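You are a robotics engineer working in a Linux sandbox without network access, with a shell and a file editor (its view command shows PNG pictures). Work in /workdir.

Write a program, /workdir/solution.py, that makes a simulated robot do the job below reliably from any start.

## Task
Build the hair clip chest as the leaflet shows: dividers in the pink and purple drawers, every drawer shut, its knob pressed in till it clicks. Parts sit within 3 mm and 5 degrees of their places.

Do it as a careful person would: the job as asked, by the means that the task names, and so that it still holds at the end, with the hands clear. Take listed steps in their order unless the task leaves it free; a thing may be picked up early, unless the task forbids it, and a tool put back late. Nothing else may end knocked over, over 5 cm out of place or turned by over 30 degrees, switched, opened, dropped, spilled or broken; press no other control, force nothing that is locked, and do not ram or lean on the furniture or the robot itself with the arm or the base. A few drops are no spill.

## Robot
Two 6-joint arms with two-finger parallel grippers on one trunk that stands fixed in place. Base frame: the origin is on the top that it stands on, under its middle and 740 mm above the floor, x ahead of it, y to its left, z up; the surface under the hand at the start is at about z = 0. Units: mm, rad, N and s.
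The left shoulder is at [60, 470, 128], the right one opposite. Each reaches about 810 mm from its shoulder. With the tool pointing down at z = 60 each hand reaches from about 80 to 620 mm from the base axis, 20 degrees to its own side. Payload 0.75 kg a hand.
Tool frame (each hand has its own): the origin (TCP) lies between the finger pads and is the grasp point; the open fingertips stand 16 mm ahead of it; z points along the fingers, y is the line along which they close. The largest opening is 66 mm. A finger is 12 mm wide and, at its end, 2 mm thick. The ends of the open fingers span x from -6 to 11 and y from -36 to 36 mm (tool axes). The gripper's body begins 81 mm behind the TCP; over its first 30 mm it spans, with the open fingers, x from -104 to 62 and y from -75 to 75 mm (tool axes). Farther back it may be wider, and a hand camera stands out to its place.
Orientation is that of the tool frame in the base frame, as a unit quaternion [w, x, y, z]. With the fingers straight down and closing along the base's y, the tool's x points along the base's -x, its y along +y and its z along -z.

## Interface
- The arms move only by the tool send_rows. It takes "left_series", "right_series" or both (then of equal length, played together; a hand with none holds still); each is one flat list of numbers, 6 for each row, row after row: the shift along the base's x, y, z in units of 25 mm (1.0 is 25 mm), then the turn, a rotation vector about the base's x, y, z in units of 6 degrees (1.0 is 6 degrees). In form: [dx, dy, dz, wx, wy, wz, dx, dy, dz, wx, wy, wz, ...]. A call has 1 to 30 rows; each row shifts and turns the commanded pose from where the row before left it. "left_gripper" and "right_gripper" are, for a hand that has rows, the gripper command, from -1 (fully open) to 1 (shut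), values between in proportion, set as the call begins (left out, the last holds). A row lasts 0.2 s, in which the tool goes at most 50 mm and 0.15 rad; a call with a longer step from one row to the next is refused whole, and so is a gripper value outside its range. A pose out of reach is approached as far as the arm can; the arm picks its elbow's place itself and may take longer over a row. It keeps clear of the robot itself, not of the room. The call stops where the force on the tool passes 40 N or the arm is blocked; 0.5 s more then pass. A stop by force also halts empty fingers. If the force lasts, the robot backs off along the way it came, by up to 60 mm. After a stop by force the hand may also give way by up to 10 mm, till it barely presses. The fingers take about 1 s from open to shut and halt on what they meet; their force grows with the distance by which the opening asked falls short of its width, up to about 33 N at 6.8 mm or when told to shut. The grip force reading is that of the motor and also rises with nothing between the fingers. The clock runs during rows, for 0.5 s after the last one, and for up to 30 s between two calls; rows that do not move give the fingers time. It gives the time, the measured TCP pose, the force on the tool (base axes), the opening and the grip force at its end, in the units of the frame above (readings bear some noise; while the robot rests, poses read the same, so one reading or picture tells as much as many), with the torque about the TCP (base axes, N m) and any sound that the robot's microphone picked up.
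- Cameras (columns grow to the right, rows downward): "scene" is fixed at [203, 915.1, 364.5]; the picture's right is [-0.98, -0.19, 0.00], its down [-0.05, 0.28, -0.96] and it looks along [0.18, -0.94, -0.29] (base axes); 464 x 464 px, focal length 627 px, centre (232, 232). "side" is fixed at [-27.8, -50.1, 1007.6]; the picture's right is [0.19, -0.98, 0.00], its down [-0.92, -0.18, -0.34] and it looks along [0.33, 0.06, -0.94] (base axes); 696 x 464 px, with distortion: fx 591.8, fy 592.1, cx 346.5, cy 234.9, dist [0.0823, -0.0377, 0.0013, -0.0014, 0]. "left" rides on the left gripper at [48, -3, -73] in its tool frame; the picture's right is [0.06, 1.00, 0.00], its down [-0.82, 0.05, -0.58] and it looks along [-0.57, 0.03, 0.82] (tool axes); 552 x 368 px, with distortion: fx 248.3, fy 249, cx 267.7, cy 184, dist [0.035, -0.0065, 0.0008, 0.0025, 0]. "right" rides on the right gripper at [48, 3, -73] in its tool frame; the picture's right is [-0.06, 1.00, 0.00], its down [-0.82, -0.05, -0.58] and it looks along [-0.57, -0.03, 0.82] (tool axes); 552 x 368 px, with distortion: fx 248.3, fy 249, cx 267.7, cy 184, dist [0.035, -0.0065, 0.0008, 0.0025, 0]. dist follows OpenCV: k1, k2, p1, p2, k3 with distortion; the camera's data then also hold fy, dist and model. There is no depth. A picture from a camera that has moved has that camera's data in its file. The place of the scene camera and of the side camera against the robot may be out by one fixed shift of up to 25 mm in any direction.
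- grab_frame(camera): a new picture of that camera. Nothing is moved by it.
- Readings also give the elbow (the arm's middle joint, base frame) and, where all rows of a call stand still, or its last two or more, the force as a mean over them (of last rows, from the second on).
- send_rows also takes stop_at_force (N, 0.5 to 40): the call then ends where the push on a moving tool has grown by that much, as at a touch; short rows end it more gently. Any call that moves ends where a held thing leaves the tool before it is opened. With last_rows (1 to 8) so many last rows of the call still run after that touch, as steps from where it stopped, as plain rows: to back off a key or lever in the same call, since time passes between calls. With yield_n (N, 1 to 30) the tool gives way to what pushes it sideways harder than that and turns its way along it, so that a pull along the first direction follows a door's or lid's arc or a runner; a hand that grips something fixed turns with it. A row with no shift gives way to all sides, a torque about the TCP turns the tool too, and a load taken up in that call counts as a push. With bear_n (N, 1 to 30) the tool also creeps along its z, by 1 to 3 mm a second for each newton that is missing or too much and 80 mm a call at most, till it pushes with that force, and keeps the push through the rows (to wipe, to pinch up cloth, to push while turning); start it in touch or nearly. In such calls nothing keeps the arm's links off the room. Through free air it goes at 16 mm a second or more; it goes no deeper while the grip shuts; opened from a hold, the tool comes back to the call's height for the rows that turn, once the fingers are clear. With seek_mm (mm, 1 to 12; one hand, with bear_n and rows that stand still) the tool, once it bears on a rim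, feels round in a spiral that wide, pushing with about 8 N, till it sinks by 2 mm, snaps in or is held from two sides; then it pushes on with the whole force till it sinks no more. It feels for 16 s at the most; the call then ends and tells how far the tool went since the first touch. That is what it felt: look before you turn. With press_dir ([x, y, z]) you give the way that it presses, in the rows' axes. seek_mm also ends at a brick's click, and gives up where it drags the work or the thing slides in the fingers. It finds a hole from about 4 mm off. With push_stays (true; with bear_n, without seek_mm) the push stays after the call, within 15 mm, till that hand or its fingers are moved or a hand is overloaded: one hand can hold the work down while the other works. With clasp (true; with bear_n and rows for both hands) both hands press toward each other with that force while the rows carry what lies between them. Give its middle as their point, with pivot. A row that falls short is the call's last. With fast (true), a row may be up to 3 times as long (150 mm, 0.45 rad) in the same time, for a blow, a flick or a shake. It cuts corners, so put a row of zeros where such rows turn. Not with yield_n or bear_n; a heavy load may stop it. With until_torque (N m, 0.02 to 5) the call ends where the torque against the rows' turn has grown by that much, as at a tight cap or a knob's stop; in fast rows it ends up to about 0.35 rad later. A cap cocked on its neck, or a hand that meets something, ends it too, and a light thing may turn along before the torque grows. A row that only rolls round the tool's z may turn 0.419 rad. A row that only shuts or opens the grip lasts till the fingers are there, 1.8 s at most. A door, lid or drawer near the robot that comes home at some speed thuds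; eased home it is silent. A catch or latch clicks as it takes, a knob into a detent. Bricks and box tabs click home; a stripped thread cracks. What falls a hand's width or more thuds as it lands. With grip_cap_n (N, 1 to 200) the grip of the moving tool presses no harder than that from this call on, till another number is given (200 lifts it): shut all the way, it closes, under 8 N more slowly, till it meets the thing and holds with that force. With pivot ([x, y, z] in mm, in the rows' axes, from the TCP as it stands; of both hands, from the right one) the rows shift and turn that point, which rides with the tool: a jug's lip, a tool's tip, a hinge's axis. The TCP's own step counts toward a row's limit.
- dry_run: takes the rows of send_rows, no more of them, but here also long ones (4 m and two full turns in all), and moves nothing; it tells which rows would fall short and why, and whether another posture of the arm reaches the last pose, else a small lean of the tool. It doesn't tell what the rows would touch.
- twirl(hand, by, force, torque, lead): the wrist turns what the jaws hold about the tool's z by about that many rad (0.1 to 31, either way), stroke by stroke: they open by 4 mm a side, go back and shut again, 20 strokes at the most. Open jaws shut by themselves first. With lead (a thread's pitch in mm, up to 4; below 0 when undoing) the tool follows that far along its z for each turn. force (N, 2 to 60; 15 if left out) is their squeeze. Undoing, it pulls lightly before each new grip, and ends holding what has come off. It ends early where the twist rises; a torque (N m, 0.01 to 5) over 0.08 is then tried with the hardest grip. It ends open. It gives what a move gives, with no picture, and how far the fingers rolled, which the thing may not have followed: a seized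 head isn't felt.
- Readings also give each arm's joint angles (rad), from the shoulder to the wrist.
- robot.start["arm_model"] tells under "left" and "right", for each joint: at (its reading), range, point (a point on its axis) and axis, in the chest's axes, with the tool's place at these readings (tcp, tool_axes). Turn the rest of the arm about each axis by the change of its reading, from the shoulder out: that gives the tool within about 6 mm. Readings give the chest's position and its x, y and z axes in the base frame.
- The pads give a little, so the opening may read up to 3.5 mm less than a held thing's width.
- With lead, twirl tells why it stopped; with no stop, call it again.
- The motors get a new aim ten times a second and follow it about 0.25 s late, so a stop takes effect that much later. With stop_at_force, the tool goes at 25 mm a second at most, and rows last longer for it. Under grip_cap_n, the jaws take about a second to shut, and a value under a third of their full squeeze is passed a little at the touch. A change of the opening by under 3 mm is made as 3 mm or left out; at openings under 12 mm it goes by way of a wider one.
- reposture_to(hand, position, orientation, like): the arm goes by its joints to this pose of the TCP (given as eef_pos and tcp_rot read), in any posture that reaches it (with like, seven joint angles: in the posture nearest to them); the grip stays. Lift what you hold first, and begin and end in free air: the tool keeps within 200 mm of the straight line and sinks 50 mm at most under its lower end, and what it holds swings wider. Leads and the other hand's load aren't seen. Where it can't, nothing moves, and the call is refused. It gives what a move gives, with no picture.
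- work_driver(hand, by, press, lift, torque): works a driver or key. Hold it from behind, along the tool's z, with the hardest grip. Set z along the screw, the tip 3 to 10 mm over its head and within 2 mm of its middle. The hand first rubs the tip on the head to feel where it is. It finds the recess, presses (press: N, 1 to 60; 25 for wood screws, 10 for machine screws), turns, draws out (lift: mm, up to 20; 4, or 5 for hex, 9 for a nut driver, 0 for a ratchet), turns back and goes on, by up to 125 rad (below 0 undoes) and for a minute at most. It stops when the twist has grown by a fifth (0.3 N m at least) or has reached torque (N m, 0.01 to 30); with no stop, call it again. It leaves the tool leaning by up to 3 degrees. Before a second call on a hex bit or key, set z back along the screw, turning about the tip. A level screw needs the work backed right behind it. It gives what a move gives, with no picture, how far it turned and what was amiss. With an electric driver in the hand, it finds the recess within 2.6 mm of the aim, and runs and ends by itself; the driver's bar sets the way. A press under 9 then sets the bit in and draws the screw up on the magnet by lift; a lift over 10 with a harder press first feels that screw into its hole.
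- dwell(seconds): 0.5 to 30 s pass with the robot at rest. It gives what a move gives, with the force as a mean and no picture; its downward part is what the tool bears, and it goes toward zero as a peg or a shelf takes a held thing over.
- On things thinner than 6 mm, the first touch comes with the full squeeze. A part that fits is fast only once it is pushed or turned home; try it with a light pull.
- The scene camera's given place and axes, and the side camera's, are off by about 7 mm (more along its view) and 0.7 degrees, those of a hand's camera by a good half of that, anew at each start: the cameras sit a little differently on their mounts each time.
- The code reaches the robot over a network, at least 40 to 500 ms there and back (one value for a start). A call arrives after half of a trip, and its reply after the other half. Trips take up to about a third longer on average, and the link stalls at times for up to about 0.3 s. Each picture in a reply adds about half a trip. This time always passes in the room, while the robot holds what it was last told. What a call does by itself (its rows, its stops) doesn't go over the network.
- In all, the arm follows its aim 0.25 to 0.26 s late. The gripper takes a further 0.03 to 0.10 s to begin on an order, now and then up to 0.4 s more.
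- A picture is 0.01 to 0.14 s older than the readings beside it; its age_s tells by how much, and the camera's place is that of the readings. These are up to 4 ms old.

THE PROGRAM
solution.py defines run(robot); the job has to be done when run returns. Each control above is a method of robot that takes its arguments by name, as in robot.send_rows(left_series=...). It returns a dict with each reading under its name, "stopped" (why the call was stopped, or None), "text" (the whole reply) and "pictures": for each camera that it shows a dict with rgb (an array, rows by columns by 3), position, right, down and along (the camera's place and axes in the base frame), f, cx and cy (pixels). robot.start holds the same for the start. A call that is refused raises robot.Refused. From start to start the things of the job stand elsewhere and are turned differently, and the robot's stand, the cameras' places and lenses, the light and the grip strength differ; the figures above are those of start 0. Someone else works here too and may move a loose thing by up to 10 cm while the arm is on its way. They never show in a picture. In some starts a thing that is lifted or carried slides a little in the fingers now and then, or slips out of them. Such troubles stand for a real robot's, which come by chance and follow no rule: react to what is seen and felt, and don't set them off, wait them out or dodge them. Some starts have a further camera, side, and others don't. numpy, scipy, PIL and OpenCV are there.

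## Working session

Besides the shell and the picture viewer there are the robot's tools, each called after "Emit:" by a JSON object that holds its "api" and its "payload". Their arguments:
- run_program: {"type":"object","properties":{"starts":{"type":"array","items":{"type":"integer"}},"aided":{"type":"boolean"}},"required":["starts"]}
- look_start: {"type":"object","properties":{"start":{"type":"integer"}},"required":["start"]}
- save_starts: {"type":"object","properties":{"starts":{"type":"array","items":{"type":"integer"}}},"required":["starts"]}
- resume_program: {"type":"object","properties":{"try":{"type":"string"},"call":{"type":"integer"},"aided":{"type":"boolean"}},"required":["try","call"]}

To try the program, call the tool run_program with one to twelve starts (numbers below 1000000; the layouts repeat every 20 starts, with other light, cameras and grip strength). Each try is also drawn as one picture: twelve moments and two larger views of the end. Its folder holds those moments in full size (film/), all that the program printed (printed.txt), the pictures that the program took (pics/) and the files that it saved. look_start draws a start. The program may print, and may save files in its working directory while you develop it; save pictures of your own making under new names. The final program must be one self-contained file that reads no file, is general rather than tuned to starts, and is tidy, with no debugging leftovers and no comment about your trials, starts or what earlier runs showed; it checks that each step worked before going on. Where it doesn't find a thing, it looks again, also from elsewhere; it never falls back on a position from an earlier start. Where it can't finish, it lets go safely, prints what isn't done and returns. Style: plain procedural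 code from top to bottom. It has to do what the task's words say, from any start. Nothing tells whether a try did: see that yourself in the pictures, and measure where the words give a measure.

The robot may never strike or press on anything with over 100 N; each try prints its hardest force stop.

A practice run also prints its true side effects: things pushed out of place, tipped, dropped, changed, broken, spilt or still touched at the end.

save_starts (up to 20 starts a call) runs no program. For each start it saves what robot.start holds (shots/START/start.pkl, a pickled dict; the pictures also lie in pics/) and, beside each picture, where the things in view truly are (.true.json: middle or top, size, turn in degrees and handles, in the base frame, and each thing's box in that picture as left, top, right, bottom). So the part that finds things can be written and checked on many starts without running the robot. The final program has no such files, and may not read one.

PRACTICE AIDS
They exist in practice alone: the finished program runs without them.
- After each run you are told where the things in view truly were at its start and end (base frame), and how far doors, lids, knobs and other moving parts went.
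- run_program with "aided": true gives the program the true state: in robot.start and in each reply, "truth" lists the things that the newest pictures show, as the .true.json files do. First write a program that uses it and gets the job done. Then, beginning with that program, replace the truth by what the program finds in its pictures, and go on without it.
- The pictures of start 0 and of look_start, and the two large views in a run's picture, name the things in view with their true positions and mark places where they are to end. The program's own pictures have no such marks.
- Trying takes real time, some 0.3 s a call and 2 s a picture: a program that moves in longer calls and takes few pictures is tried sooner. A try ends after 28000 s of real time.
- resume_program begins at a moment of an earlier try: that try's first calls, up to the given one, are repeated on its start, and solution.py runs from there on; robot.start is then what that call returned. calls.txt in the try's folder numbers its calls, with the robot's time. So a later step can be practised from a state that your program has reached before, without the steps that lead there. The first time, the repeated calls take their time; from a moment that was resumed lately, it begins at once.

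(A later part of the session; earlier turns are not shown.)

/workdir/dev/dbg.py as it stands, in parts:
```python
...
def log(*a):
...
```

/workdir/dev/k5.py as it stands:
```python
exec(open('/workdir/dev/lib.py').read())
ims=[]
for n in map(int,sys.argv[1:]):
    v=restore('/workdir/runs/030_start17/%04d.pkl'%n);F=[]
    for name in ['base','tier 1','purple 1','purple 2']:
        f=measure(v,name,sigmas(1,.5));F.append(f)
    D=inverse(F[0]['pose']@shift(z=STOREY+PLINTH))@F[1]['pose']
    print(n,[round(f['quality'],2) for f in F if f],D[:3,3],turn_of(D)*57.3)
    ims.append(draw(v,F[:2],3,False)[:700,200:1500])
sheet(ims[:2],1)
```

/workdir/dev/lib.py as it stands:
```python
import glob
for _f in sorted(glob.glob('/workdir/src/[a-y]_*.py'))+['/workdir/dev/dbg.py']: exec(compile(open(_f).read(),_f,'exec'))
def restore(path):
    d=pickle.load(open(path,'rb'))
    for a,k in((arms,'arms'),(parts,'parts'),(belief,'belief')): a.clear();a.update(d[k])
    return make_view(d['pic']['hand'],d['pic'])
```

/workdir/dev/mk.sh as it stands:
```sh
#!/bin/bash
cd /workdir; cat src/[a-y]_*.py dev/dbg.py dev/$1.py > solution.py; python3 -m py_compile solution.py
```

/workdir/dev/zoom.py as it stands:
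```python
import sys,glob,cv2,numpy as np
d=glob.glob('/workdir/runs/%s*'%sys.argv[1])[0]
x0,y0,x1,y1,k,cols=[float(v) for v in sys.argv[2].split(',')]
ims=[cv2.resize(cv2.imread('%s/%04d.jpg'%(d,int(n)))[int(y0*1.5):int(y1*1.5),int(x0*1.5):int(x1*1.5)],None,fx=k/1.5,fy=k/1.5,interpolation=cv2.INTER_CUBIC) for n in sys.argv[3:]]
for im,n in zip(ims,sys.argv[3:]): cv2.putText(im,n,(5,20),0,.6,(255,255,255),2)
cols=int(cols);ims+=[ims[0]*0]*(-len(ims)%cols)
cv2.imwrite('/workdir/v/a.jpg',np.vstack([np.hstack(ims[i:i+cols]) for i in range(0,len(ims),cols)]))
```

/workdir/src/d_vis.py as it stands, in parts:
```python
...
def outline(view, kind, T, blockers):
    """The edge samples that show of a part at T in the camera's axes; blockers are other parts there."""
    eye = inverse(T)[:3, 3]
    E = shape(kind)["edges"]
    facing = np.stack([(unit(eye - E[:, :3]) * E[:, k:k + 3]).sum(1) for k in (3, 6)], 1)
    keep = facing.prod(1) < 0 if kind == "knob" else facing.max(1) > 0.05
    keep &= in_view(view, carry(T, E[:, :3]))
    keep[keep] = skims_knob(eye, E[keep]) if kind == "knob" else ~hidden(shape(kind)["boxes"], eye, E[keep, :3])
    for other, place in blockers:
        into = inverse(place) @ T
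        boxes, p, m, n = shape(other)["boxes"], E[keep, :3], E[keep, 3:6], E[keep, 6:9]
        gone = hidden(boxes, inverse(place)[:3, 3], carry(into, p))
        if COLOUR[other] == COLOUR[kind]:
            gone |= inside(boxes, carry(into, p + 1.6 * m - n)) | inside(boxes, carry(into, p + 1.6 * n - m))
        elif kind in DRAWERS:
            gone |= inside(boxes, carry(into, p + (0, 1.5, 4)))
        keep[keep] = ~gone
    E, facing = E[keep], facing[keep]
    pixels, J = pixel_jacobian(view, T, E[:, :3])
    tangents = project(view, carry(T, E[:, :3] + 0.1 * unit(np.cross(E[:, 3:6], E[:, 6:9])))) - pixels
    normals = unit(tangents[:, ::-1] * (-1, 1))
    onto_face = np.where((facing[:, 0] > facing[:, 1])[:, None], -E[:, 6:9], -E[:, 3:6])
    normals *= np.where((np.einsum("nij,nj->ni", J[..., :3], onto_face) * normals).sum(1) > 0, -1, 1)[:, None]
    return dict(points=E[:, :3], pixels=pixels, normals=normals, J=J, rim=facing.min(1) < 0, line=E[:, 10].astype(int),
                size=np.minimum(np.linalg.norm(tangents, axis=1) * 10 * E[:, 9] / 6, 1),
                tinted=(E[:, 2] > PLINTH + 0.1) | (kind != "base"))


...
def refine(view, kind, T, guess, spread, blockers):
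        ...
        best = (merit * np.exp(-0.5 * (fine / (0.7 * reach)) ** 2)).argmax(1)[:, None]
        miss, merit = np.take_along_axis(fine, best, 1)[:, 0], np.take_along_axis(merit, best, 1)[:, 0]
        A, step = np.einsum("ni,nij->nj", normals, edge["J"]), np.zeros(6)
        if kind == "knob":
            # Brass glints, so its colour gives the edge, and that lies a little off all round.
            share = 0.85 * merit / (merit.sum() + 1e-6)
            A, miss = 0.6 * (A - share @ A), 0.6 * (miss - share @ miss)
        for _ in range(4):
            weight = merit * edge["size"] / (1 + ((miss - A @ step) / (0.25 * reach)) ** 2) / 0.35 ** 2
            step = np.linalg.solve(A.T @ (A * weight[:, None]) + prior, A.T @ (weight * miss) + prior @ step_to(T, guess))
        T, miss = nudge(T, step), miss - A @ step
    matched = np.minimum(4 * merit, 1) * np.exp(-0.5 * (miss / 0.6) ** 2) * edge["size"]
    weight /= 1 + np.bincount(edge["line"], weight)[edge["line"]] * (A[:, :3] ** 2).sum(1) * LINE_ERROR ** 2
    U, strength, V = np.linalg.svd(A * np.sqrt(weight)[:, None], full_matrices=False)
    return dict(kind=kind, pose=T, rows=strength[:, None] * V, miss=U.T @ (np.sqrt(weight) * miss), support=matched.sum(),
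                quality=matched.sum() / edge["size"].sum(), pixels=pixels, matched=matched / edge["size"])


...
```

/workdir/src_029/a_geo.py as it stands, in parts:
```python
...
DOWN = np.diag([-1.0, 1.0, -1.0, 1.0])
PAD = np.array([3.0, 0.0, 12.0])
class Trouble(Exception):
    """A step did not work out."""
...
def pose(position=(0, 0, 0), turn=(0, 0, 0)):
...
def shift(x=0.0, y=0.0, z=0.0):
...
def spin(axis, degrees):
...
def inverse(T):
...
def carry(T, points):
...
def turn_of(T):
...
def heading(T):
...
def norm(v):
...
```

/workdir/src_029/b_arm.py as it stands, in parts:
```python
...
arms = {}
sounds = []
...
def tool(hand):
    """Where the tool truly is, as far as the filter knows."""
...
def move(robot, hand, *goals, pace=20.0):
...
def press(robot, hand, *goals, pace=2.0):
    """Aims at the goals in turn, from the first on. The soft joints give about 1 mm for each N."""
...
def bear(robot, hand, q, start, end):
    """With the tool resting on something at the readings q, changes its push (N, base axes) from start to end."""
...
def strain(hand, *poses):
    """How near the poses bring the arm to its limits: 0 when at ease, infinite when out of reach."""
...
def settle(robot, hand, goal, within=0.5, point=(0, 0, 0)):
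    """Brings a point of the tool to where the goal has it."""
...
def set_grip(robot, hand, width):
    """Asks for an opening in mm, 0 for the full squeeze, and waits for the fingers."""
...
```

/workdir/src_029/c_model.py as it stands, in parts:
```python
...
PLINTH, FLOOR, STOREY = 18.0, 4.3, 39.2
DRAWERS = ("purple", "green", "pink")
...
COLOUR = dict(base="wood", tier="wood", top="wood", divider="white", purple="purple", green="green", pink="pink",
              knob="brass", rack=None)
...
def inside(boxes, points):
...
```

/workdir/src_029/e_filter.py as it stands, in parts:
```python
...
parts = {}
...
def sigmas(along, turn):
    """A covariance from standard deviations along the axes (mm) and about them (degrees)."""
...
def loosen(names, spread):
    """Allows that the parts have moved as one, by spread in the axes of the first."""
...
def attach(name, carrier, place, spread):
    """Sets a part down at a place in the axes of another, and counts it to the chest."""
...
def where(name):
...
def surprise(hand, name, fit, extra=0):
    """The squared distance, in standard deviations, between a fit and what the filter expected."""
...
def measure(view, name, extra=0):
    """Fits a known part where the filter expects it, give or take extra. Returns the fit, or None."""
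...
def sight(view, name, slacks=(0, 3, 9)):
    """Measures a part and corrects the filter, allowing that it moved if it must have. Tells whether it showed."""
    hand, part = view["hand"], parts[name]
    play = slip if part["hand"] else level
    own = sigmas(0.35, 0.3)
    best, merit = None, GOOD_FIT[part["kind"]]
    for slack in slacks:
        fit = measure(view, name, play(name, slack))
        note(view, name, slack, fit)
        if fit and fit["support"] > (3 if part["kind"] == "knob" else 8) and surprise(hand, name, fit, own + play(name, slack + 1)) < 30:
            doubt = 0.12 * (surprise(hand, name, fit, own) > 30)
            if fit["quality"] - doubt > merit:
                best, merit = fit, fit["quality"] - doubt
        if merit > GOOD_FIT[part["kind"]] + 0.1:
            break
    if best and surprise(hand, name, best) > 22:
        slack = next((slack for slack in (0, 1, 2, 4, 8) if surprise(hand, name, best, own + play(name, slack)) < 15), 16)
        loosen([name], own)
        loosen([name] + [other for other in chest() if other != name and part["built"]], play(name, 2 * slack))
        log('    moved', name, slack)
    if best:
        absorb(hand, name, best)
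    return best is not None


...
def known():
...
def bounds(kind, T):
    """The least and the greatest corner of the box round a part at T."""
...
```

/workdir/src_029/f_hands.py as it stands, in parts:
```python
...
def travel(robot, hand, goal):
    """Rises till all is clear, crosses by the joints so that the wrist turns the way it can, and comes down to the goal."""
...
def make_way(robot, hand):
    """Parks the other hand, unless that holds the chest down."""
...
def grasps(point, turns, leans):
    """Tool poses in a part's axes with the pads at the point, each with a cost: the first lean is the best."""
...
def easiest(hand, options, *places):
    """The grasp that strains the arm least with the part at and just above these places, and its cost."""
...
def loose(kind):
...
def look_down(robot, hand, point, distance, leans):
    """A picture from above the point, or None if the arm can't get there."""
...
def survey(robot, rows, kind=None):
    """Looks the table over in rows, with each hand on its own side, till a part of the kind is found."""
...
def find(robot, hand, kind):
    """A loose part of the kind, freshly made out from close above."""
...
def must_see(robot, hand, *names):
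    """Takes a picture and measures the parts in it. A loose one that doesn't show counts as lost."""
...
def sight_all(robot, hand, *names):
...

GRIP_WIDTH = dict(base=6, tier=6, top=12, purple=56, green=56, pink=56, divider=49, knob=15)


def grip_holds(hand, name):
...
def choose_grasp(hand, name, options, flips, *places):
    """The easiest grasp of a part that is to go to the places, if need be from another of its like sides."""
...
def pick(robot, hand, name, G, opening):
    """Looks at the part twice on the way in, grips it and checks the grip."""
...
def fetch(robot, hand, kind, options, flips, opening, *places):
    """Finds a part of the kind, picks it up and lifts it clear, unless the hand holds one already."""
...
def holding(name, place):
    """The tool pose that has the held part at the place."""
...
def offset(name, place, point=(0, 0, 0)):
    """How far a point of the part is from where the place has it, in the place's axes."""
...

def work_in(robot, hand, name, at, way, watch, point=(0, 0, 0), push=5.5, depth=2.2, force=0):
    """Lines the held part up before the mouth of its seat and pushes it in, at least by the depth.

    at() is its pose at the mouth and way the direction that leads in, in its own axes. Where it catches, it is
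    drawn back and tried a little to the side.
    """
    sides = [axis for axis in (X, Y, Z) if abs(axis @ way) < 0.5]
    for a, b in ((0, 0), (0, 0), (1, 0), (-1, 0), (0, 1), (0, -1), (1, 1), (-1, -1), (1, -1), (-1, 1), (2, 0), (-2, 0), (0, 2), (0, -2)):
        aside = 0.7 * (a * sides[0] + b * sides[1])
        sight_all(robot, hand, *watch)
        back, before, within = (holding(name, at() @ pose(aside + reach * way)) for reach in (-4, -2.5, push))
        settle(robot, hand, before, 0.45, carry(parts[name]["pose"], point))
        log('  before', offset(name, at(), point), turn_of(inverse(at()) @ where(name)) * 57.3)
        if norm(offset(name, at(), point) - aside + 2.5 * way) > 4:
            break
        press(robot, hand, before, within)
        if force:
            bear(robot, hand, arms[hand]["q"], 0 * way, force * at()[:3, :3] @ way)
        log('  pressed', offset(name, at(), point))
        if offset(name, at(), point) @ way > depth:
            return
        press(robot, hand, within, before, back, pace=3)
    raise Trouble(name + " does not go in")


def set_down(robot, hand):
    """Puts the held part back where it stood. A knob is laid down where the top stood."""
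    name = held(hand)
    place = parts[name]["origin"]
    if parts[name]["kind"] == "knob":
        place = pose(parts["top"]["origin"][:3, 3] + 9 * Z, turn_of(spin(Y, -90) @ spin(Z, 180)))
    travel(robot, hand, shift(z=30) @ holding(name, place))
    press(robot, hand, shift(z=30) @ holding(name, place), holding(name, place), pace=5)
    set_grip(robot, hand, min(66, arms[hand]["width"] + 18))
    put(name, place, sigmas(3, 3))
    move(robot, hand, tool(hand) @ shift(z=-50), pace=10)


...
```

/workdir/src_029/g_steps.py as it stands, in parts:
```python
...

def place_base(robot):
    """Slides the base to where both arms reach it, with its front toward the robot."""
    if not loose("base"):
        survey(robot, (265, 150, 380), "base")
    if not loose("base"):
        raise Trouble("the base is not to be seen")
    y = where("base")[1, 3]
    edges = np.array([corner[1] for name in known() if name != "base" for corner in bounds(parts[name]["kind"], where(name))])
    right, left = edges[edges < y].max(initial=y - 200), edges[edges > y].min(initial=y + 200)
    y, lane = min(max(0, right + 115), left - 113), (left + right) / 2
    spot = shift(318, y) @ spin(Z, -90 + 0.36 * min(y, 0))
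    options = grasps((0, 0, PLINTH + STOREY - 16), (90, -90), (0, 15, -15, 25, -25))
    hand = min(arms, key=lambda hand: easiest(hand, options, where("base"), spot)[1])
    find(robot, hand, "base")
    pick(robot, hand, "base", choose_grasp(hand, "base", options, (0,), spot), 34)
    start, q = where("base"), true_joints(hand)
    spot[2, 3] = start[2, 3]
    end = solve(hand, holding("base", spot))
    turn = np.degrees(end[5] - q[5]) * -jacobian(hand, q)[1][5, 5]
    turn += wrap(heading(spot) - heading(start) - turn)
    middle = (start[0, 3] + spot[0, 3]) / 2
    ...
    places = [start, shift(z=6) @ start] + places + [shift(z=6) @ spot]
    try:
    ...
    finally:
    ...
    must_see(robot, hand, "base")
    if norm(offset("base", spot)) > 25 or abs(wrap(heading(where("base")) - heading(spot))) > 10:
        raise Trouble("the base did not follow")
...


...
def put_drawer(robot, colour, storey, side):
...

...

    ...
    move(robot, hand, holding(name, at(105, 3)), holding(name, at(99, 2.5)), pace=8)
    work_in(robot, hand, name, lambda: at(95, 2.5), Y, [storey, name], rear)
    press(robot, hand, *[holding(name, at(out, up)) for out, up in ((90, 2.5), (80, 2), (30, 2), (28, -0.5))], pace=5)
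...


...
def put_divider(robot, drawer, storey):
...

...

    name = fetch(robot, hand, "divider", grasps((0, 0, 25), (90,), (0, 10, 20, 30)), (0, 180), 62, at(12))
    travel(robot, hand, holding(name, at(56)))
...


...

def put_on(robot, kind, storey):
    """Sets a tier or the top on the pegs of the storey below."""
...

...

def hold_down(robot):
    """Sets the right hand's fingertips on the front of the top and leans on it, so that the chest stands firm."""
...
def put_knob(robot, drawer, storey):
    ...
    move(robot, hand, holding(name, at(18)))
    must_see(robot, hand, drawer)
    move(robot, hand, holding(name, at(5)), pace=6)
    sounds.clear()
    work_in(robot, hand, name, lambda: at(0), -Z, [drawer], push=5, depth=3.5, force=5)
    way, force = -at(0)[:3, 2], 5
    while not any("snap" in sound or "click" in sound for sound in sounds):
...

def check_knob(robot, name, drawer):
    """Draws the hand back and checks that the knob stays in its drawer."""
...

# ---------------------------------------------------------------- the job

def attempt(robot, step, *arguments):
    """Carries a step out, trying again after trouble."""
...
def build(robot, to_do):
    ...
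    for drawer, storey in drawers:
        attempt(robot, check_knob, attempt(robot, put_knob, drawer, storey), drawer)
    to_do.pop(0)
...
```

```bash
cd /workdir && python3 - <<'E'
def sub(p,old,new):
    s=open(p).read();assert s.count(old)==1,(p,old[:60],s.count(old));open(p,'w').write(s.replace(old,new))
sub('src/d_vis.py',"""            gone |= inside(boxes, carry(into, p + (0, 1.5, 4)))
""","""            gone |= inside(boxes, carry(into, p + (0, 1.5, 4)))
        elif other in DRAWERS and COLOUR[kind] == "wood":
            gone |= inside(boxes, carry(into, p + (0, 3, 2))) & (np.maximum(m, n)[:, 2] > 0.5)
""")
sub('src/e_filter.py',"""    own = sigmas(0.35, 0.3)
""","""    own = sigmas(np.array([0.35, 2.0 if part["built"] and part["kind"] in DRAWERS else 0.35, 0.35]), 0.3)
""")
s=open('src/f_hands.py').read()
a=s.index('def work_in(');b=s.index('def set_down(')
s=s[:a]+'''def work_in(robot, hand, name, at, way, watch, eye=None, point=(0, 0, 0), push=5.5, depth=2.2, force=0):
    """Lines the held part up before the mouth of its seat and pushes it in, at least by the depth.

    at() is its pose at the mouth and way the direction that leads in, in its own axes. Before each push the camera
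    of the hand named eye measures the parts to watch. Where the part catches, it is tried a little to the side.
    """
    sides = [axis for axis in (X, Y, Z) if abs(axis @ way) < 0.5]
    for a, b in TRIES:
        aside = 0.7 * (a * sides[0] + b * sides[1])
        sight_all(robot, eye or hand, *watch)
        settle(robot, hand, holding(name, at() @ pose(aside - 2.5 * way)), 0.45, carry(parts[name]["pose"], point))
        log('  before', offset(name, at(), point), turn_of(inverse(at()) @ where(name)) * 57.3, aside)
        before, stand, inward = tool(hand), offset(name, at(), point), at()[:3, :3] @ way
        if norm(stand - aside + 2.5 * way) > 4:
            break
        within, back = (pose(at()[:3, :3] @ (aside + reach * way - stand)) @ before for reach in (push, -4))
        press(robot, hand, before, within)
        log('  pressed', offset(name, at(), point))
        if force:
            bear(robot, hand, arms[hand]["q"], 0 * inward, force * inward)
            log('  borne', offset(name, at(), point))
        if offset(name, at(), point) @ way > depth:
            return
        if force:
            bear(robot, hand, arms[hand]["q"], force * inward, 0 * inward)
        press(robot, hand, tool(hand), back, pace=3)
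    raise Trouble(name + " does not go in")


'''+s[b:]
s=s.replace('''GRIP_WIDTH = dict(base=6, tier=6, top=12, purple=56, green=56, pink=56, divider=49, knob=15)
''','''GRIP_WIDTH = dict(base=6, tier=6, top=12, purple=56, green=56, pink=56, divider=49, knob=15)
TRIES = ((0, 0), (0, 0), (1, 0), (-1, 0), (0, 1), (0, -1), (1, 1), (-1, -1), (1, -1), (-1, 1), (2, 0), (-2, 0), (0, 2), (0, -2))
''')
open('src/f_hands.py','w').write(s)

p='src/g_steps.py'
s=open(p).read()
a=s.index('def place_base(');b=s.index('    start, q = where("base")')
s=s[:a]+'''def chest_spot():
    """Where both arms reach the chest, clear of the trays on either side, and the middle of the lane between those."""
    y = where("base")[1, 3]
    edges = np.array([corner[1] for name in known() if name != "base" for corner in bounds(parts[name]["kind"], where(name))])
    right, left = edges[edges < y].max(initial=y - 200), edges[edges > y].min(initial=y + 200)
    y = min(max(0, right + 115), left - 133)
    return shift(318, y) @ spin(Z, -90 + 0.36 * min(y, 0)), (left + right) / 2


def place_base(robot):
    """Slides the base to where both arms reach it, with its front toward the robot."""
    if not loose("base"):
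        survey(robot, (265, 150, 380), "base")
    if not loose("base"):
        raise Trouble("the base is not to be seen")
    options = grasps((0, 0, PLINTH + STOREY - 16), (90, -90), (0, 15, -15, 25, -25))
    hand, other = sorted(arms, key=lambda hand: easiest(hand, options, where("base"), chest_spot()[0])[1])
    find(robot, hand, "base")
    view = look_down(robot, other, where("base")[:3, 3] - 40 * X, 230, (0, 15, 30, 45))
    if view:
        sight(view, "base")
    make_way(robot, hand)
    spot, lane = chest_spot()
    pick(robot, hand, "base", choose_grasp(hand, "base", options, (0,), spot), 34)
'''+s[b:]
s=s.replace('''    if norm(offset("base", spot)) > 25 or''','''    log('  base end', offset("base", spot), where("base")[:3, 3], heading(where("base")))
    if norm(offset("base", spot)) > 16 or''')
s=s.replace('grasps((0, 0, 25), (90,), (0, 10, 20, 30))','grasps((0, 0, 25), (90,), (0, 10, 20, 30, 40))')
s=s.replace('work_in(robot, hand, name, lambda: at(95, 2.5), Y, [storey, name], rear)','work_in(robot, hand, name, lambda: at(95, 2.5), Y, [storey, name], point=rear)')
a=s.index('def put_on(');b=s.index('def hold_down(')
s=s[:a]+'''def seat_on(storey):
    """The pose of the tier or top that sits on the storey, in the storey's axes."""
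    return shift(z=STOREY + PLINTH * (storey == "base"))


def watch_seam(robot, storey):
    """Brings the right hand's camera to where it sees the storey's front and side, and what comes down on it."""
    hand, seat = "right", where(storey) @ seat_on(storey)
    stands = [seat @ shift(z=5) @ spin(Z, 180 - bearing) @ spin(Y, -60) @ DOWN @ pose(-PAD) @ shift(18, 0, -170)
              for bearing in (55, 48, 62, 69, 76, 41)]
    stand = stands[int(np.argmin([strain(hand, T, T @ shift(z=-50)) + 0.03 * k for k, T in enumerate(stands)]))]
    set_grip(robot, hand, 66)
    travel(robot, hand, stand @ shift(z=-50))
    arms[hand]["way_out"] = [stand @ shift(z=-50)]
    move(robot, hand, stand)
    must_see(robot, hand, storey)


def gap_under(name, storey):
    """How high the highest corner of a tier or the top stands over its seat."""
    return max(offset(name, where(storey) @ seat_on(storey), (x, y, 0))[2] for x in (-64, 64) for y in (-46, 46))


def put_on(robot, kind, storey):
    """Presses a tier or the top onto the pegs of the storey below, while the other hand's camera watches."""
    hand = "left"

    def at(z):
        return where(storey) @ seat_on(storey) @ shift(z=z)

    if kind == "tier":
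        name = fetch(robot, hand, kind, grasps((0, 0, STOREY - 14), (90,), (0, 10, 20, 30)), (0,), 30, at(0))
    else:
        name = fetch(robot, hand, kind, grasps((0, 0, 30), (180,), (-20, -30)), (0, 180), 30, at(0))
    watch_seam(robot, storey)
    travel(robot, hand, holding(name, at(30)))
    must_see(robot, hand, name)
    must_see(robot, "right", storey, name)
    arms[hand]["way_out"] = [holding(name, at(22))]
    move(robot, hand, holding(name, at(22)), holding(name, at(11)), pace=6)
    work_in(robot, hand, name, lambda: at(6), -Z, [storey, name], eye="right", push=3, depth=3, force=14)
    bear(robot, hand, arms[hand]["q"], -8 * Z, -18 * Z)
    bear(robot, hand, arms[hand]["q"], -18 * Z, -2 * Z)
    sight_all(robot, "right", storey, name)
    log('  home', offset(name, at(0)), turn_of(inverse(at(0)) @ where(name)) * 57.3, gap_under(name, storey))
    if gap_under(name, storey) > 2.5:
        raise Trouble(name + " does not go down")
    set_grip(robot, hand, 30)
    attach(name, storey, seat_on(storey), sigmas(0.3, 0.25))
    arms[hand]["way_out"] = []
    return name


def check_on(robot, name, storey):
    """Lifts the hand away and checks that the tier or the top stays on the storey."""
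    move(robot, "left", shift(z=where(name)[2, 3] + 90 - tool("left")[2, 3]) @ tool("left"), pace=10)
    must_see(robot, "right", storey, name)
    log('  end', offset(name, where(storey) @ seat_on(storey)), gap_under(name, storey))
    if gap_under(name, storey) > 2.5:
        raise Trouble(name + " does not sit on " + storey)
    move(robot, "right", tool("right") @ shift(z=-50))
    arms["right"]["way_out"] = []


'''+s[b:]
old=s[s.index('    must_see(robot, hand, drawer)\n'):s.index('    way, force = -at(0)')]
s=s.replace(old,'''    sight(must_see(robot, hand, storey, drawer), name)
    move(robot, hand, holding(name, at(5)), pace=6)
    sounds.clear()
    work_in(robot, hand, name, lambda: at(0), -Z, [drawer, name], push=2.5, depth=2, force=5)
''')
a=s.index('def check_knob(');b=s.index('# ---------------------------------------------------------------- the job')
s=s[:a]+'''def check_knob(robot, name, drawer, storey):
    """Draws the hand back, and pushes on the knob once more if its drawer has crept out."""
    hand = "left"
    if not arms[hand]["way_out"]:
        return
    back, aside = arms[hand]["way_out"]
    move(robot, hand, back, pace=10)
    loosen([drawer, name], sigmas(np.array([0, 1.5, 0]), 0))
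    seen = sight_all(robot, hand, storey, name)
    out = -offset(name, where(storey))[1] - 43.4
    log('  end', seen, offset(name, where(storey)), out)
    if out > 1.5:
        tip = tool(hand)
        tip[:3, 3] = carry(where(name), (0, 0, 20.2)) - tip[:3, :3] @ (6, 0, 15.5)
        near, home = (pose(where(name)[:3, 2] * reach) @ tip for reach in (5, -out - 3))
        set_grip(robot, hand, 0)
        move(robot, hand, near, pace=8)
        press(robot, hand, near, home, near, back, pace=4)
    move(robot, hand, aside)
    arms[hand]["way_out"] = []


'''+s[b:]
s=s.replace('attempt(robot, check_knob, attempt(robot, put_knob, drawer, storey), drawer)','attempt(robot, check_knob, attempt(robot, put_knob, drawer, storey), drawer, storey)')
open(p,'w').write(s)
E
python3 dev/k4.py | grep -v knob | cut -c1-90; python3 dev/k5.py 247 198; dev/mk.sh x3
```

```text
583 purple 2 q0.73 n15 chi2 [-0.05 -0.18  0.51  0.21  0.17 -0.08]
583 base q0.65 n67 chi22 [ 0.03  1.57  1.3   0.93 -0.22 -0.19]
583 tier 1 q0.91 n67 chi7 [-0.82 -0.    1.33  0.63 -0.08  0.15]
648 green 2 q0.93 n19 chi2 [ 0.27  0.24  0.15  0.19 -0.24 -0.08]
648 tier 1 q0.85 n64 chi3 [-0.35  0.14  0.71  0.42 -0.1   0.05]
648 tier 2 q0.94 n71 chi5 [-0.16 -0.62  0.75  0.31  0.02  0.43]
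693 green 1 q0.90 n17 chi2 [ 0.1  -0.03 -0.33  0.11 -0.14 -0.03]
693 tier 1 q0.84 n67 chi3 [ 0.01  0.04  0.17  0.48 -0.15 -0.07]
693 tier 2 q0.78 n75 chi7 [ 0.36 -0.72  0.54  0.43 -0.36  0.11]
809 pink 2 q0.89 n11 chi4 [ 0.39 -0.16 -0.22  0.14 -0.12  0.15]
809 tier 2 q0.86 n66 chi5 [-0.57  0.52 -0.07  0.39  0.24  0.28]
809 top q0.91 n79 chi18 [ 1.42  1.27 -1.88  1.61  0.15  0.43]
665 green 2 q0.86 n6 chi6 [ 0.67  0.38  1.16 -0.03 -0.13  0.09]
665 tier 1 q0.85 n65 chi1 [-0.29  0.2   0.2   0.23 -0.19  0.04]
665 tier 2 q0.89 n82 chi9 [-0.19 -0.49  0.64  0.42 -0.05  0.45]
870 pink 1 q0.90 n11 chi4 [ 0.94 -0.07 -0.13  0.06 -0.23  0.09]
870 tier 2 q0.86 n74 chi7 [-0.1   0.2   0.53  0.32 -0.06  0.39]
870 top q0.81 n79 chi16 [ 0.32  0.27 -0.39  1.54 -0.58  0.25]
720 green 1 q0.96 n12 chi4 [ 0.56  0.27  0.05 -0.   -0.26  0.12]
720 tier 1 q0.81 n72 chi5 [ 0.52  0.24  0.89  0.27 -0.22 -0.1 ]
720 tier 2 q0.79 n70 chi8 [ 0.53 -0.34  0.89  0.42 -0.06  0.23]
848 pink 2 q0.85 n15 chi10 [ 0.33  0.63  0.86 -0.27 -0.31  0.33]
848 tier 2 q0.82 n68 chi20 [-0.15  1.52  0.78  0.65 -0.64  0.39]
848 top q0.84 n83 chi29 [ 0.94  1.81 -0.67  1.72 -0.23  0.83]
247 [np.float64(0.71), np.float64(0.72), np.float64(0.81), np.float64(0.93)] [ 0.17  0.34 -0.29] [-0.44 -0.26  0.05]
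198 [np.float64(0.69), np.float64(0.73), np.float64(0.66), np.float64(0.86)] [1.43 4.34 9.54] [ 0.15 -0.28  0.3 ]
```

```bash
cd /workdir && python3 - <<'E'
def sub(p,old,new):
    s=open(p).read();assert s.count(old)==1,(p,old[:60],s.count(old));open(p,'w').write(s.replace(old,new))
sub('src/d_vis.py',"""            weight = merit * edge["size"] / (1 + ((miss - A @ step) / (0.25 * reach)) ** 2) / 0.35 ** 2
""","""            weight = merit * edge["size"] / (1 + ((miss - A @ step) / (0.25 * reach)) ** 2) / np.where(edge["tinted"], 0.35, 1.5) ** 2
""")
E
python3 dev/k4.py | grep base | cut -c1-90; python3 dev/k5.py 247 198;  cat > dev/k6.py <<'E'
exec(open('/workdir/dev/lib.py').read())
import re
for run in ('029_start0','029_start9','029_start10','029_start17'):
    o=[]
    for l in open('/workdir/runs/%s/out.txt'%run):
        m=re.match(r'\s+\[(\d+) (.)\] base s0 q([\d.]+) n\d+ chi(\d+)',l)
        if m and len(o)<14:
            v=restore('/workdir/runs/%s/%04d.pkl'%(run,int(m[1])))
            if parts['base']['lost']: continue
            f=measure(v,'base');o.append('%s>%.2f(%s>%.0f)'%(m[3],f['quality'],m[4],surprise(v['hand'],'base',f)) if f else '-')
    print(run,*o)
E
python3 dev/k6.py
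```

```text
583 base q0.53 n54 chi11 [-0.14  1.17  0.58  0.32  0.08 -0.27]
247 [np.float64(0.68), np.float64(0.72), np.float64(0.81), np.float64(0.93)] [0.23 0.47 0.17] [-0.65  0.17 -0.08]
198 [np.float64(0.67), np.float64(0.73), np.float64(0.66), np.float64(0.86)] [1.56 4.42 9.84] [ 0.08 -0.02  0.24]
029_start0 0.35>0.35(48>34) 0.91>0.90(5>4) 0.89>0.88(0>0) 0.90>0.90(2>1) 0.87>0.87(2>2) 0.78>0.75(3>3) 0.78>0.78(2>2) 0.63>0.66(1>3) 0.70>0.70(2>2) 0.80>0.81(0>0) 0.76>0.74(1>1) 0.54>0.60(0>1) 0.88>0.88(2>2) 0.88>0.88(1>1)
029_start9 0.86>0.84(7>8) 0.88>0.87(7>7) 0.87>0.87(1>1) 0.82>0.82(1>1) 0.86>0.85(3>3) 0.87>0.87(2>2) 0.83>0.83(2>1) 0.69>0.72(1>1) 0.81>0.86(5>6) 0.81>0.83(3>4) 0.82>0.80(3>3) 0.60>0.64(3>1) 0.85>0.86(4>4) 0.81>0.86(3>3)
029_start10 0.93>0.93(5>5) 0.90>0.90(5>5) 0.93>0.93(2>2) 0.88>0.88(2>2) 0.88>0.87(1>0) 0.83>0.83(2>2) 0.75>0.78(2>2) 0.83>0.85(17>3) 0.81>0.82(8>3) 0.82>0.81(4>2) 0.58>0.68(4>1) 0.87>0.87(16>16) 0.86>0.86(2>2) 0.86>0.86(21>21)
029_start17 0.93>0.93(1>1) 0.88>0.88(1>1) 0.91>0.91(2>2) 0.89>0.88(0>0) 0.86>0.85(1>0) 0.82>0.83(1>1) 0.71>0.75(1>0) 0.87>0.86(3>1) 0.79>0.77(6>3) 0.79>0.76(7>2) 0.83>0.80(10>3) 0.77>0.84(11>2) 0.61>0.69(5>1) 0.89>0.89(24>24)
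```

```bash
cd /workdir && python3 - <<'E'
def sub(p,old,new):
    s=open(p).read();assert s.count(old)==1,(p,old[:60],s.count(old));open(p,'w').write(s.replace(old,new))
sub('src/g_steps.py',"""    sight(must_see(robot, hand, storey, drawer), name)
""","""    if not sight_all(robot, hand, storey, drawer, name)[1]:
        raise Trouble(drawer + " is not where it was")
""")
E
sed -i "1s/.*/RESUME=('029_start17',9)/" dev/x3.py && dev/mk.sh x3
```

```text
(no output)
```

Emit:
{"api": "resume_program", "payload": {"try": "029_start17", "call": 166}}

```text
start 17: the program crashed; ended at 1433 s after 590 calls; force stops 0; side effects: dc top is still touched; dc knob3 is still touched; picture: runs/032_start17/film.png
truly, at the start (base frame, mm): clip chest base middle [402.0, -74.0, 32.0], turned -100.0 degrees; chest tier middle [307.0, 285.0, 27.0], turned -90.0 degrees; chest tier middle [439.0, 285.0, 27.0], turned -90.0 degrees; chest top middle [454.0, 128.0, 22.0], turned -90.0 degrees; purple chest drawer middle [430.0, -373.0, 21.0], turned -89.0 degrees; white drawer divider middle [366.0, 183.0, 19.0], turned 0.0 degrees; purple chest drawer middle [308.0, -290.0, 21.0], turned -89.0 degrees; white drawer divider middle [366.0, 148.0, 19.0], turned 0.0 degrees; green chest drawer middle [312.0, -461.0, 21.0], turned -89.0 degrees; green chest drawer middle [428.0, -287.0, 21.0], turned -89.0 degrees; pink chest drawer middle [310.0, -376.0, 21.0], turned -89.0 degrees; white drawer divider middle [366.0, 113.0, 19.0], turned 0.0 degrees; pink chest drawer middle [432.0, -459.0, 21.0], turned -89.0 degrees; white drawer divider middle [366.0, 78.0, 19.0], turned 0.0 degrees; drawer knob middle [275.0, 170.0, 16.0], turned 90.0 degrees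; drawer knob middle [275.0, 130.0, 16.0], turned 90.0 degrees
truly, at the end (base frame, mm): clip chest base middle [310.0, -36.0, 32.0], turned -106.0 degrees; chest tier middle [309.0, -36.0, 80.0], turned -106.0 degrees; chest tier middle [309.0, -36.0, 119.0], turned -106.0 degrees; chest top middle [308.0, -37.0, 153.0], turned -106.0 degrees; purple chest drawer middle [299.0, -65.0, 39.0], turned -106.0 degrees; white drawer divider middle [301.0, -67.0, 118.0], turned 74.0 degrees; purple chest drawer middle [316.0, -5.0, 39.0], turned -106.0 degrees; white drawer divider middle [318.0, -7.0, 118.0], turned 74.0 degrees; green chest drawer middle [298.0, -66.0, 78.0], turned -106.0 degrees; green chest drawer middle [312.0, -4.0, 78.0], turned -107.0 degrees; pink chest drawer middle [315.0, -6.0, 117.0], turned -106.0 degrees; white drawer divider middle [302.0, -66.0, 40.0], turned 74.0 degrees; pink chest drawer middle [297.0, -67.0, 117.0], turned -106.0 degrees; white drawer divider middle [319.0, -6.0, 40.0], turned 73.0 degrees; drawer knob middle [461.0, 157.0, 12.0], turned -150.0 degrees; drawer knob middle [248.0, -51.0, 78.0], turned 74.0 degrees
Trouble: knob 4 does not click
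Trouble: knob 3 does not click
Trouble: green 1 is not where it was
Trouble: green 1 is not where it was
Trouble: green 1 is not where it was
Traceback (most recent call last):
  File "solution.py", line 1782, in run
    build(robot,list(range(9)));attempt(robot,clear_hands)
    ~~~~~^^^^^^^^^^^^^^^^^^^^^^
  File "solution.py", line 1662, in build
    attempt(robot, check_knob, attempt(robot, put_knob, drawer, storey), drawer, storey)
                               ~~~~~~~^^^^^^^^^^^^^^^^^^^^^^^^^^^^^^^^^
  File "solution.py", line 1772, in attempt
    r=_attempt(robot,step,*a);DONE.append(r)
  File "solution.py", line 1633, in attempt
    return step(robot, *arguments)
  File "solution.py", line 1586, in put_knob
    raise Trouble(drawer + " is not where it was")
<run_path>.Trouble: green 1 is not where it was
```

```bash
cd /workdir; python3 dev/brief.py 032_start17 | grep -v "^ \[.*\] [a-z0-9/:.! -]*$" | cut -c1-170 | head -150
```

```text
 pick miss tier 1 [-0.82 -0.22 0.02 0.14 0.03 0.01]
 before [ 0.34 -0.05 2.66] [-0.1 0.06 -0.08] [0. 0. 0.]
 pressed [-0.17 -0.02 -2.96]
 borne [-0.9 -0.87 -6.51]
 home [-0.71 -0.47 -0.64] [-0.25 -0.18 0.23] -0.23863941789750692
== 10 put_on tier 1 at call 195 t=350 cpu=3
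 end [-0.43 -0.29 -0.46] -0.17321517149249432
== 11 check_on None at call 198 t=354 cpu=3
 pick miss green 1 [ 0.26 0.25 0.15 -0.1 0.16 0.21]
 before [-0.12 -2.66 0.14] [-0.17 0.27 -0.2 ] [0. 0. 0.]
 pressed [ 0.79 5.45 -1.18]
 slid [0.71 1.69 2.2 ] [ 0. -0.03 0.03]
== 12 put_drawer green 1 at call 220 t=397 cpu=4
 home [ 0.18 -0.07 0.78 -0. 0. 0. ]
 end [ 0.03 0.56 -0.32] [ 0.18 0.08 -0.08]
== 13 shut_drawer None at call 227 t=413 cpu=5
 pick miss green 2 [ 0.55 -0.1 0.38 0. 0.07 -0.06]
 before [ 0.07 -2.1 -0.12] [ 0.02 -0.39 0.13] [0. 0. 0.]
 pressed [ 0.06 6.82 -0.12]
 slid [1.11 0.59 0.31] [ 0.1 -0.04 -0.06]
== 14 put_drawer green 2 at call 246 t=449 cpu=6
 home [ 1.33 -0.87 1.41 0. 0.01 -0.01]
 end [ 0.19 0.57 -0.37] [0.2 0.03 0.04]
== 15 shut_drawer None at call 253 t=465 cpu=7
 pick miss tier 2 [-0.43 -0.26 0.18 0.39 -0.08 0.07]
 before [ 0.27 -0.2 2.62] [ 0.01 -0.06 -0.05] [0. 0. 0.]
 pressed [-0.73 -0.43 -6.19]
 borne [-0.5 -0.92 -6.6 ]
 moved tier 2 0
 home [-0.68 -0.37 -0.69] [-0.14 -0.17 0.11] -0.3800267885894669
== 16 put_on tier 2 at call 284 t=518 cpu=9
 end [-0.42 -0.38 -0.59] -0.2871568266623426
== 17 check_on None at call 287 t=522 cpu=9
 pick miss pink 1 [-0.28 -0.05 0.75 -0.08 0.11 0.19]
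 before [ 0.17 -2.73 0.05] [-0.24 -0.08 -0.24] [0. 0. 0.]
 pressed [0.1 5.04 1.48]
 slid [0.86 0.21 2.07] [-0.03 0.02 -0.06]
== 18 put_drawer pink 1 at call 307 t=563 cpu=11
 home [-0.6 0.54 -2.28 -0. -0. -0. ]
 end [-0.27 0.48 -0.37] [0.22 0.01 0.03]
== 19 shut_drawer None at call 314 t=579 cpu=11
 pick miss pink 2 [-0.01 -0.23 0.02 -0.03 -0.26 0.12]
 before [-0.15 -2.53 0.32] [-0.31 0.12 -0.28] [0. 0. 0.]
 pressed [0.18 4.64 0. ]
 slid [-0.6 -1.25 0.57] [-0.13 0.1 0.19]
== 20 put_drawer pink 2 at call 337 t=621 cpu=13
 home [ 0.67 0.29 -0.06 0. 0. 0. ]
 end [-0.09 0.44 -0.34] [ 0.2 -0.03 -0.03]
== 21 shut_drawer None at call 344 t=638 cpu=13
 pick miss divider 1 [-0.19 -0.43 0.39 0.1 -0. -0.09]
 before [-0.1 -0.14 1.89] [ 0.12 0.12 -0.07] [0. 0. 0.]
 pressed [ 0.61 0.64 -4.01]
 before [-0.03 0.19 2.42] [ 0.09 0.33 -0.13] [0. 0. 0.]
 pressed [ 0.67 0.5 -4.28]
 in [ 0.09 -0.54 15.81]
== 22 put_divider divider 1 at call 373 t=688 cpu=15
 end True [-0.24 2.3 -4.67] [-1.03 -0.5 -0.61]
== 23 seat_divider None at call 375 t=689 cpu=15
 pick miss divider 3 [-0.03 0.41 -0.16 -0. 0.19 -0.13]
 before [ 0.16 -0.36 3.72] [-0.06 -0.05 0.07] [0. 0. 0.]
 pressed [ 1.72 0.32 -0.56]
 before [-0.13 0.25 2.58] [ 0.05 0.12 -0.09] [0. 0. 0.]
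 pressed [ 0.29 0.76 -4.57]
 before [-0.13 0.1 2.92] [ 0.09 0.19 -0.06] [0. 0. 0.]
 pressed [ 0.32 -0.37 -8.31]
 in [ 1.14 0.24 15.27]
== 24 put_divider divider 3 at call 413 t=754 cpu=17
 moved tier 2 0
 moved pink 2 0
 end True [-1.61 0.07 0.75] [-0.66 -0.61 -0.14]
== 25 seat_divider None at call 415 t=756 cpu=18
 pick miss top [-0.35 -0.7 -0.07 -0.17 0.04 0.01]
 before [0.69 1.53 5.79] [ 0.18 -0.15 0.24] [0. 0. 0.]
 pressed [ 0.64 -1.12 0.29]
 borne [-0.85 -0.87 -0.93]
 before [ 0.48 -0.44 2.87] [0.07 0.11 0.1 ] [0. 0. 0.]
 pressed [ 0.58 0.86 -0.8 ]
 borne [-2.09 -0.76 -6.3 ]
 moved top 0
 home [-1.26 0.02 -0.68] [-0.01 -0.16 0.08] -0.49713792819455715
== 26 put_on top at call 458 t=823 cpu=20
 end [-0.45 -0.12 -0.34] 0.008685759611488653
== 27 check_on None at call 461 t=827 cpu=20
 held [ 7.36 -1.84 0.34 0. 0.01 -0.01] [4.2, 6.7, 26.0]
 pick miss knob 1 [ 0.61 0.06 0.09 -0.04 0.24 -0.02]
 moved base 1
 before [ 0.85 -1.27 3.16] [-0.4 -0.03 -0.44] [0. 0. 0.]
 pressed [ 0.04 -0.18 -2.14]
 borne [-1.5 -1.08 -4.81]
 push 8 [-2.13 -0.98 -5.32] [-5.5, -0.4, -2.2] [0.1, 2.8, 23.1]
 TEXT 497 heard: snap
 push 11 [-2.67 -0.61 -6.35] [-4.4, -4.4, -9.4] [1.8, 2.4, 22.6]
== 28 put_knob knob 1 at call 499 t=904 cpu=24
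 end [True, True] [ 31.91 -43.36 37.9 ] -0.04426257649091525
== 29 check_knob None at call 502 t=910 cpu=25
 pick miss knob 5 [-0.73 -0.05 0.23 0.12 -0.14 -0.33]
 before [-0.04 -0.34 2.62] [-0.21 -0.02 -0.19] [0. 0. 0.]
 pressed [ 0.02 0.77 -1.75]
 borne [-1.21 -0.72 -3.21]
 push 8 [-1.98 -0.31 -3.91] [-7.0, 1.0, -1.7] [0.7, 1.5, 23.1]
 TEXT 527 heard: snap
 push 11 [-2.95 0.08 -4.58] [-4.8, -1.8, -8.3] [1.3, 0.5, 24.2]
== 30 put_knob knob 5 at call 529 t=965 cpu=28
 end [True, True] [-30.99 -43.2 38.92] -0.2006182640314691
== 31 check_knob None at call 532 t=970 cpu=28
 pick miss knob 2 [-0.26 -0.26 0.52 -0.01 0.44 -0.01]
 before [-0.11 -0.79 2.18] [-0.42 -0. -0.07] [0. 0. 0.]
 pressed [1.58 1.37 0.56]
 borne [1.15 1.64 0.44]
 before [0.32 0.19 3.33] [ 0.2 -0.19 -0.16] [0. 0. 0.]
 pressed [-0.65 1.02 0.13]
 borne [-2.62 -0.35 -3.44]
 push 8 [-3.23 -0.31 -3.78] [-7.0, 4.6, -2.6] [1.1, 1.2, 23.5]
 TEXT 571 heard: snap
 push 11 [-3.74 -0.36 -4.51] [-9.0, 2.1, -4.9] [1.0, 1.2, 22.9]
== 32 put_knob knob 2 at call 573 t=1040 cpu=31
 end [True, True] [ 31.99 -43.29 20.15] -0.10730588383975004
== 33 check_knob None at call 576 t=1045 cpu=31
 pick miss knob 4 [-0.03 -0.23 0.59 0.08 -0.07 0.24]
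 before [ 0.46 -0.61 2.67] [-0.24 0.09 0.09] [0. 0. 0.]
 pressed [2.06 0.71 0.18]
 borne [ 1.84 0.38 -0.01]
 before [-0.04 -0.02 2.4 ] [ 0.06 -0.03 -0.04] [0. 0. 0.]
 pressed [ 0.68 0.69 -0.35]
 borne [ 0.33 0.23 -0.77]
 moved green 1 0
 before [0.63 0.8 3.05] [ 0.19 -0.14 0.21] [0.7 0. 0. ]
 pressed [ 0.39 1.22 -0.57]
 borne [-2.1 0.44 -3.92]
 push 8 [-3.97 0.48 -6.35] [-1.7, 0.0, -3.3] [0.7, 0.4, 23.6]
 push 11 [-4.85 0.08 -7.32] [-4.9, -1.0, -5.9] [1.1, 1.2, 22.6]
 push 14 [-5.88 0.34 -8.16] [-6.6, 0.8, -7.8] [1.6, 1.8, 22.4]
 push 17 [-7.01 0.12 -9.44] [-8.7, 0.8, -9.2] [0.8, -0.1, 22.3]
 push 20 [ -8.22 -0.11 -10.46] [-10.7, 0.6, -10.0] [3.3, 4.0, 19.8]
 push 23 [ -9.5 -1.71 -13.04] [-12.2, 2.5, -10.5] [3.6, 4.3, 20.4]
TROUBLE knob 4 does not click
 pick miss knob 3 [-0.78 0.15 -0.79 -0.11 -0. 0.07]
 moved tier 1 4
 moved green 1 8
 before [ 0.24 -0.43 3.39] [ 0. 0.12 -0.37] [0. 0. 0.]
 pressed [ 0.05 0.41 -0.66]
 borne [-1.35 -0.17 -2.59]
 push 8 [-4.42 -3.77 -8.73] [-0.9, 0.3, -1.6] [3.0, 1.3, 21.6]
 push 11 [ -9.16 -7.8 -16.03] [-0.7, 0.7, -1.3] [1.7, 2.3, 23.2]
TROUBLE knob 3 does not click
 pick miss knob 3 [-0.04 0.07 0.19 0.09 -0.36 -0.26]
TROUBLE green 1 is not where it was
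 pick miss knob 4 [ 0.71 0.43 -0.16 -0.4 0.47 -0.37]
TROUBLE green 1 is not where it was
 pick miss knob 3 [ 1.67 -0.2 0.05 0.27 0.42 -0.26]
```

```bash
cd /workdir && python3 dev/brief.py 032_start17 33 | grep "^ \[" | cut -c1-150 | head -24; ls runs/032_start17/*.jpg | tail -32 | xargs -n1 basename | tr '\n' ' '
```

```text
 [580] kno3/-1:.91 kno4/-1:.94 kno6/-1:.93
 [583] kno4:.94
 [586] kno4:.90
 [594] tie1:.83 gre1:.87!16 kno4:.75
 [596] gre1:.84 kno4:.79
 [606] gre1:.90 kno4:.79
 [614] gre1:.30 gre1/3:.82!210
 [614] kno4:.80
 [640] kno3/-1:.96 kno4/-1:.93 kno6/-1:.91
 [643] kno3:.90
 [646] kno3:.90
 [658] tie1:.65!98 tie1/3:.67!82 tie1/9:.64!172
 [658] gre1:.18!15 gre1/3:.38!18 gre1/9:.91!983
 [658] kno3:.89
 [660] gre1:.90 kno3:.84
 [682] kno3/-1:.93 kno4/-1:.94 kno6/-1:.79
 [685] kno3:.93
 [688] kno3:.97
 [696] tie1:.38 tie1/3:.38 tie1/9:- gre1:.19 gre1/3:.25!142 gre1/9:- kno3:.94
 [708] kno3/-1:.80 kno4/-1:.78
 [711] kno4:.93
 [714] kno4:.85
 [725] tie1:.15!15 tie1/3:.18 tie1/9:- gre1:.16 gre1/3:.11!18 gre1/9:- kno4:.81
 [736] kno3/-1:.83 kno4/-1:.84 kno6/-1:.81
0531.jpg 0536.jpg 0539.jpg 0542.jpg 0550.jpg 0552.jpg 0562.jpg 0575.jpg 0580.jpg 0583.jpg 0586.jpg 0594.jpg 0596.jpg 0606.jpg 0614.jpg 0640.jpg 0643.jpg 0646.jpg 0658.jpg 0660.jpg 0682.jpg 0685.jpg 0688.jpg 0696.jpg 0708.jpg 0711.jpg 0714.jpg 0725.jpg 0736.jpg 0739.jpg 0742.jpg 0753.jpg 
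```

```bash
cd /workdir && python3 dev/zoom.py 032_start17 130,0,430,200,2.2,2 596 606 614 658 660 696
```

```text
(no output)
```

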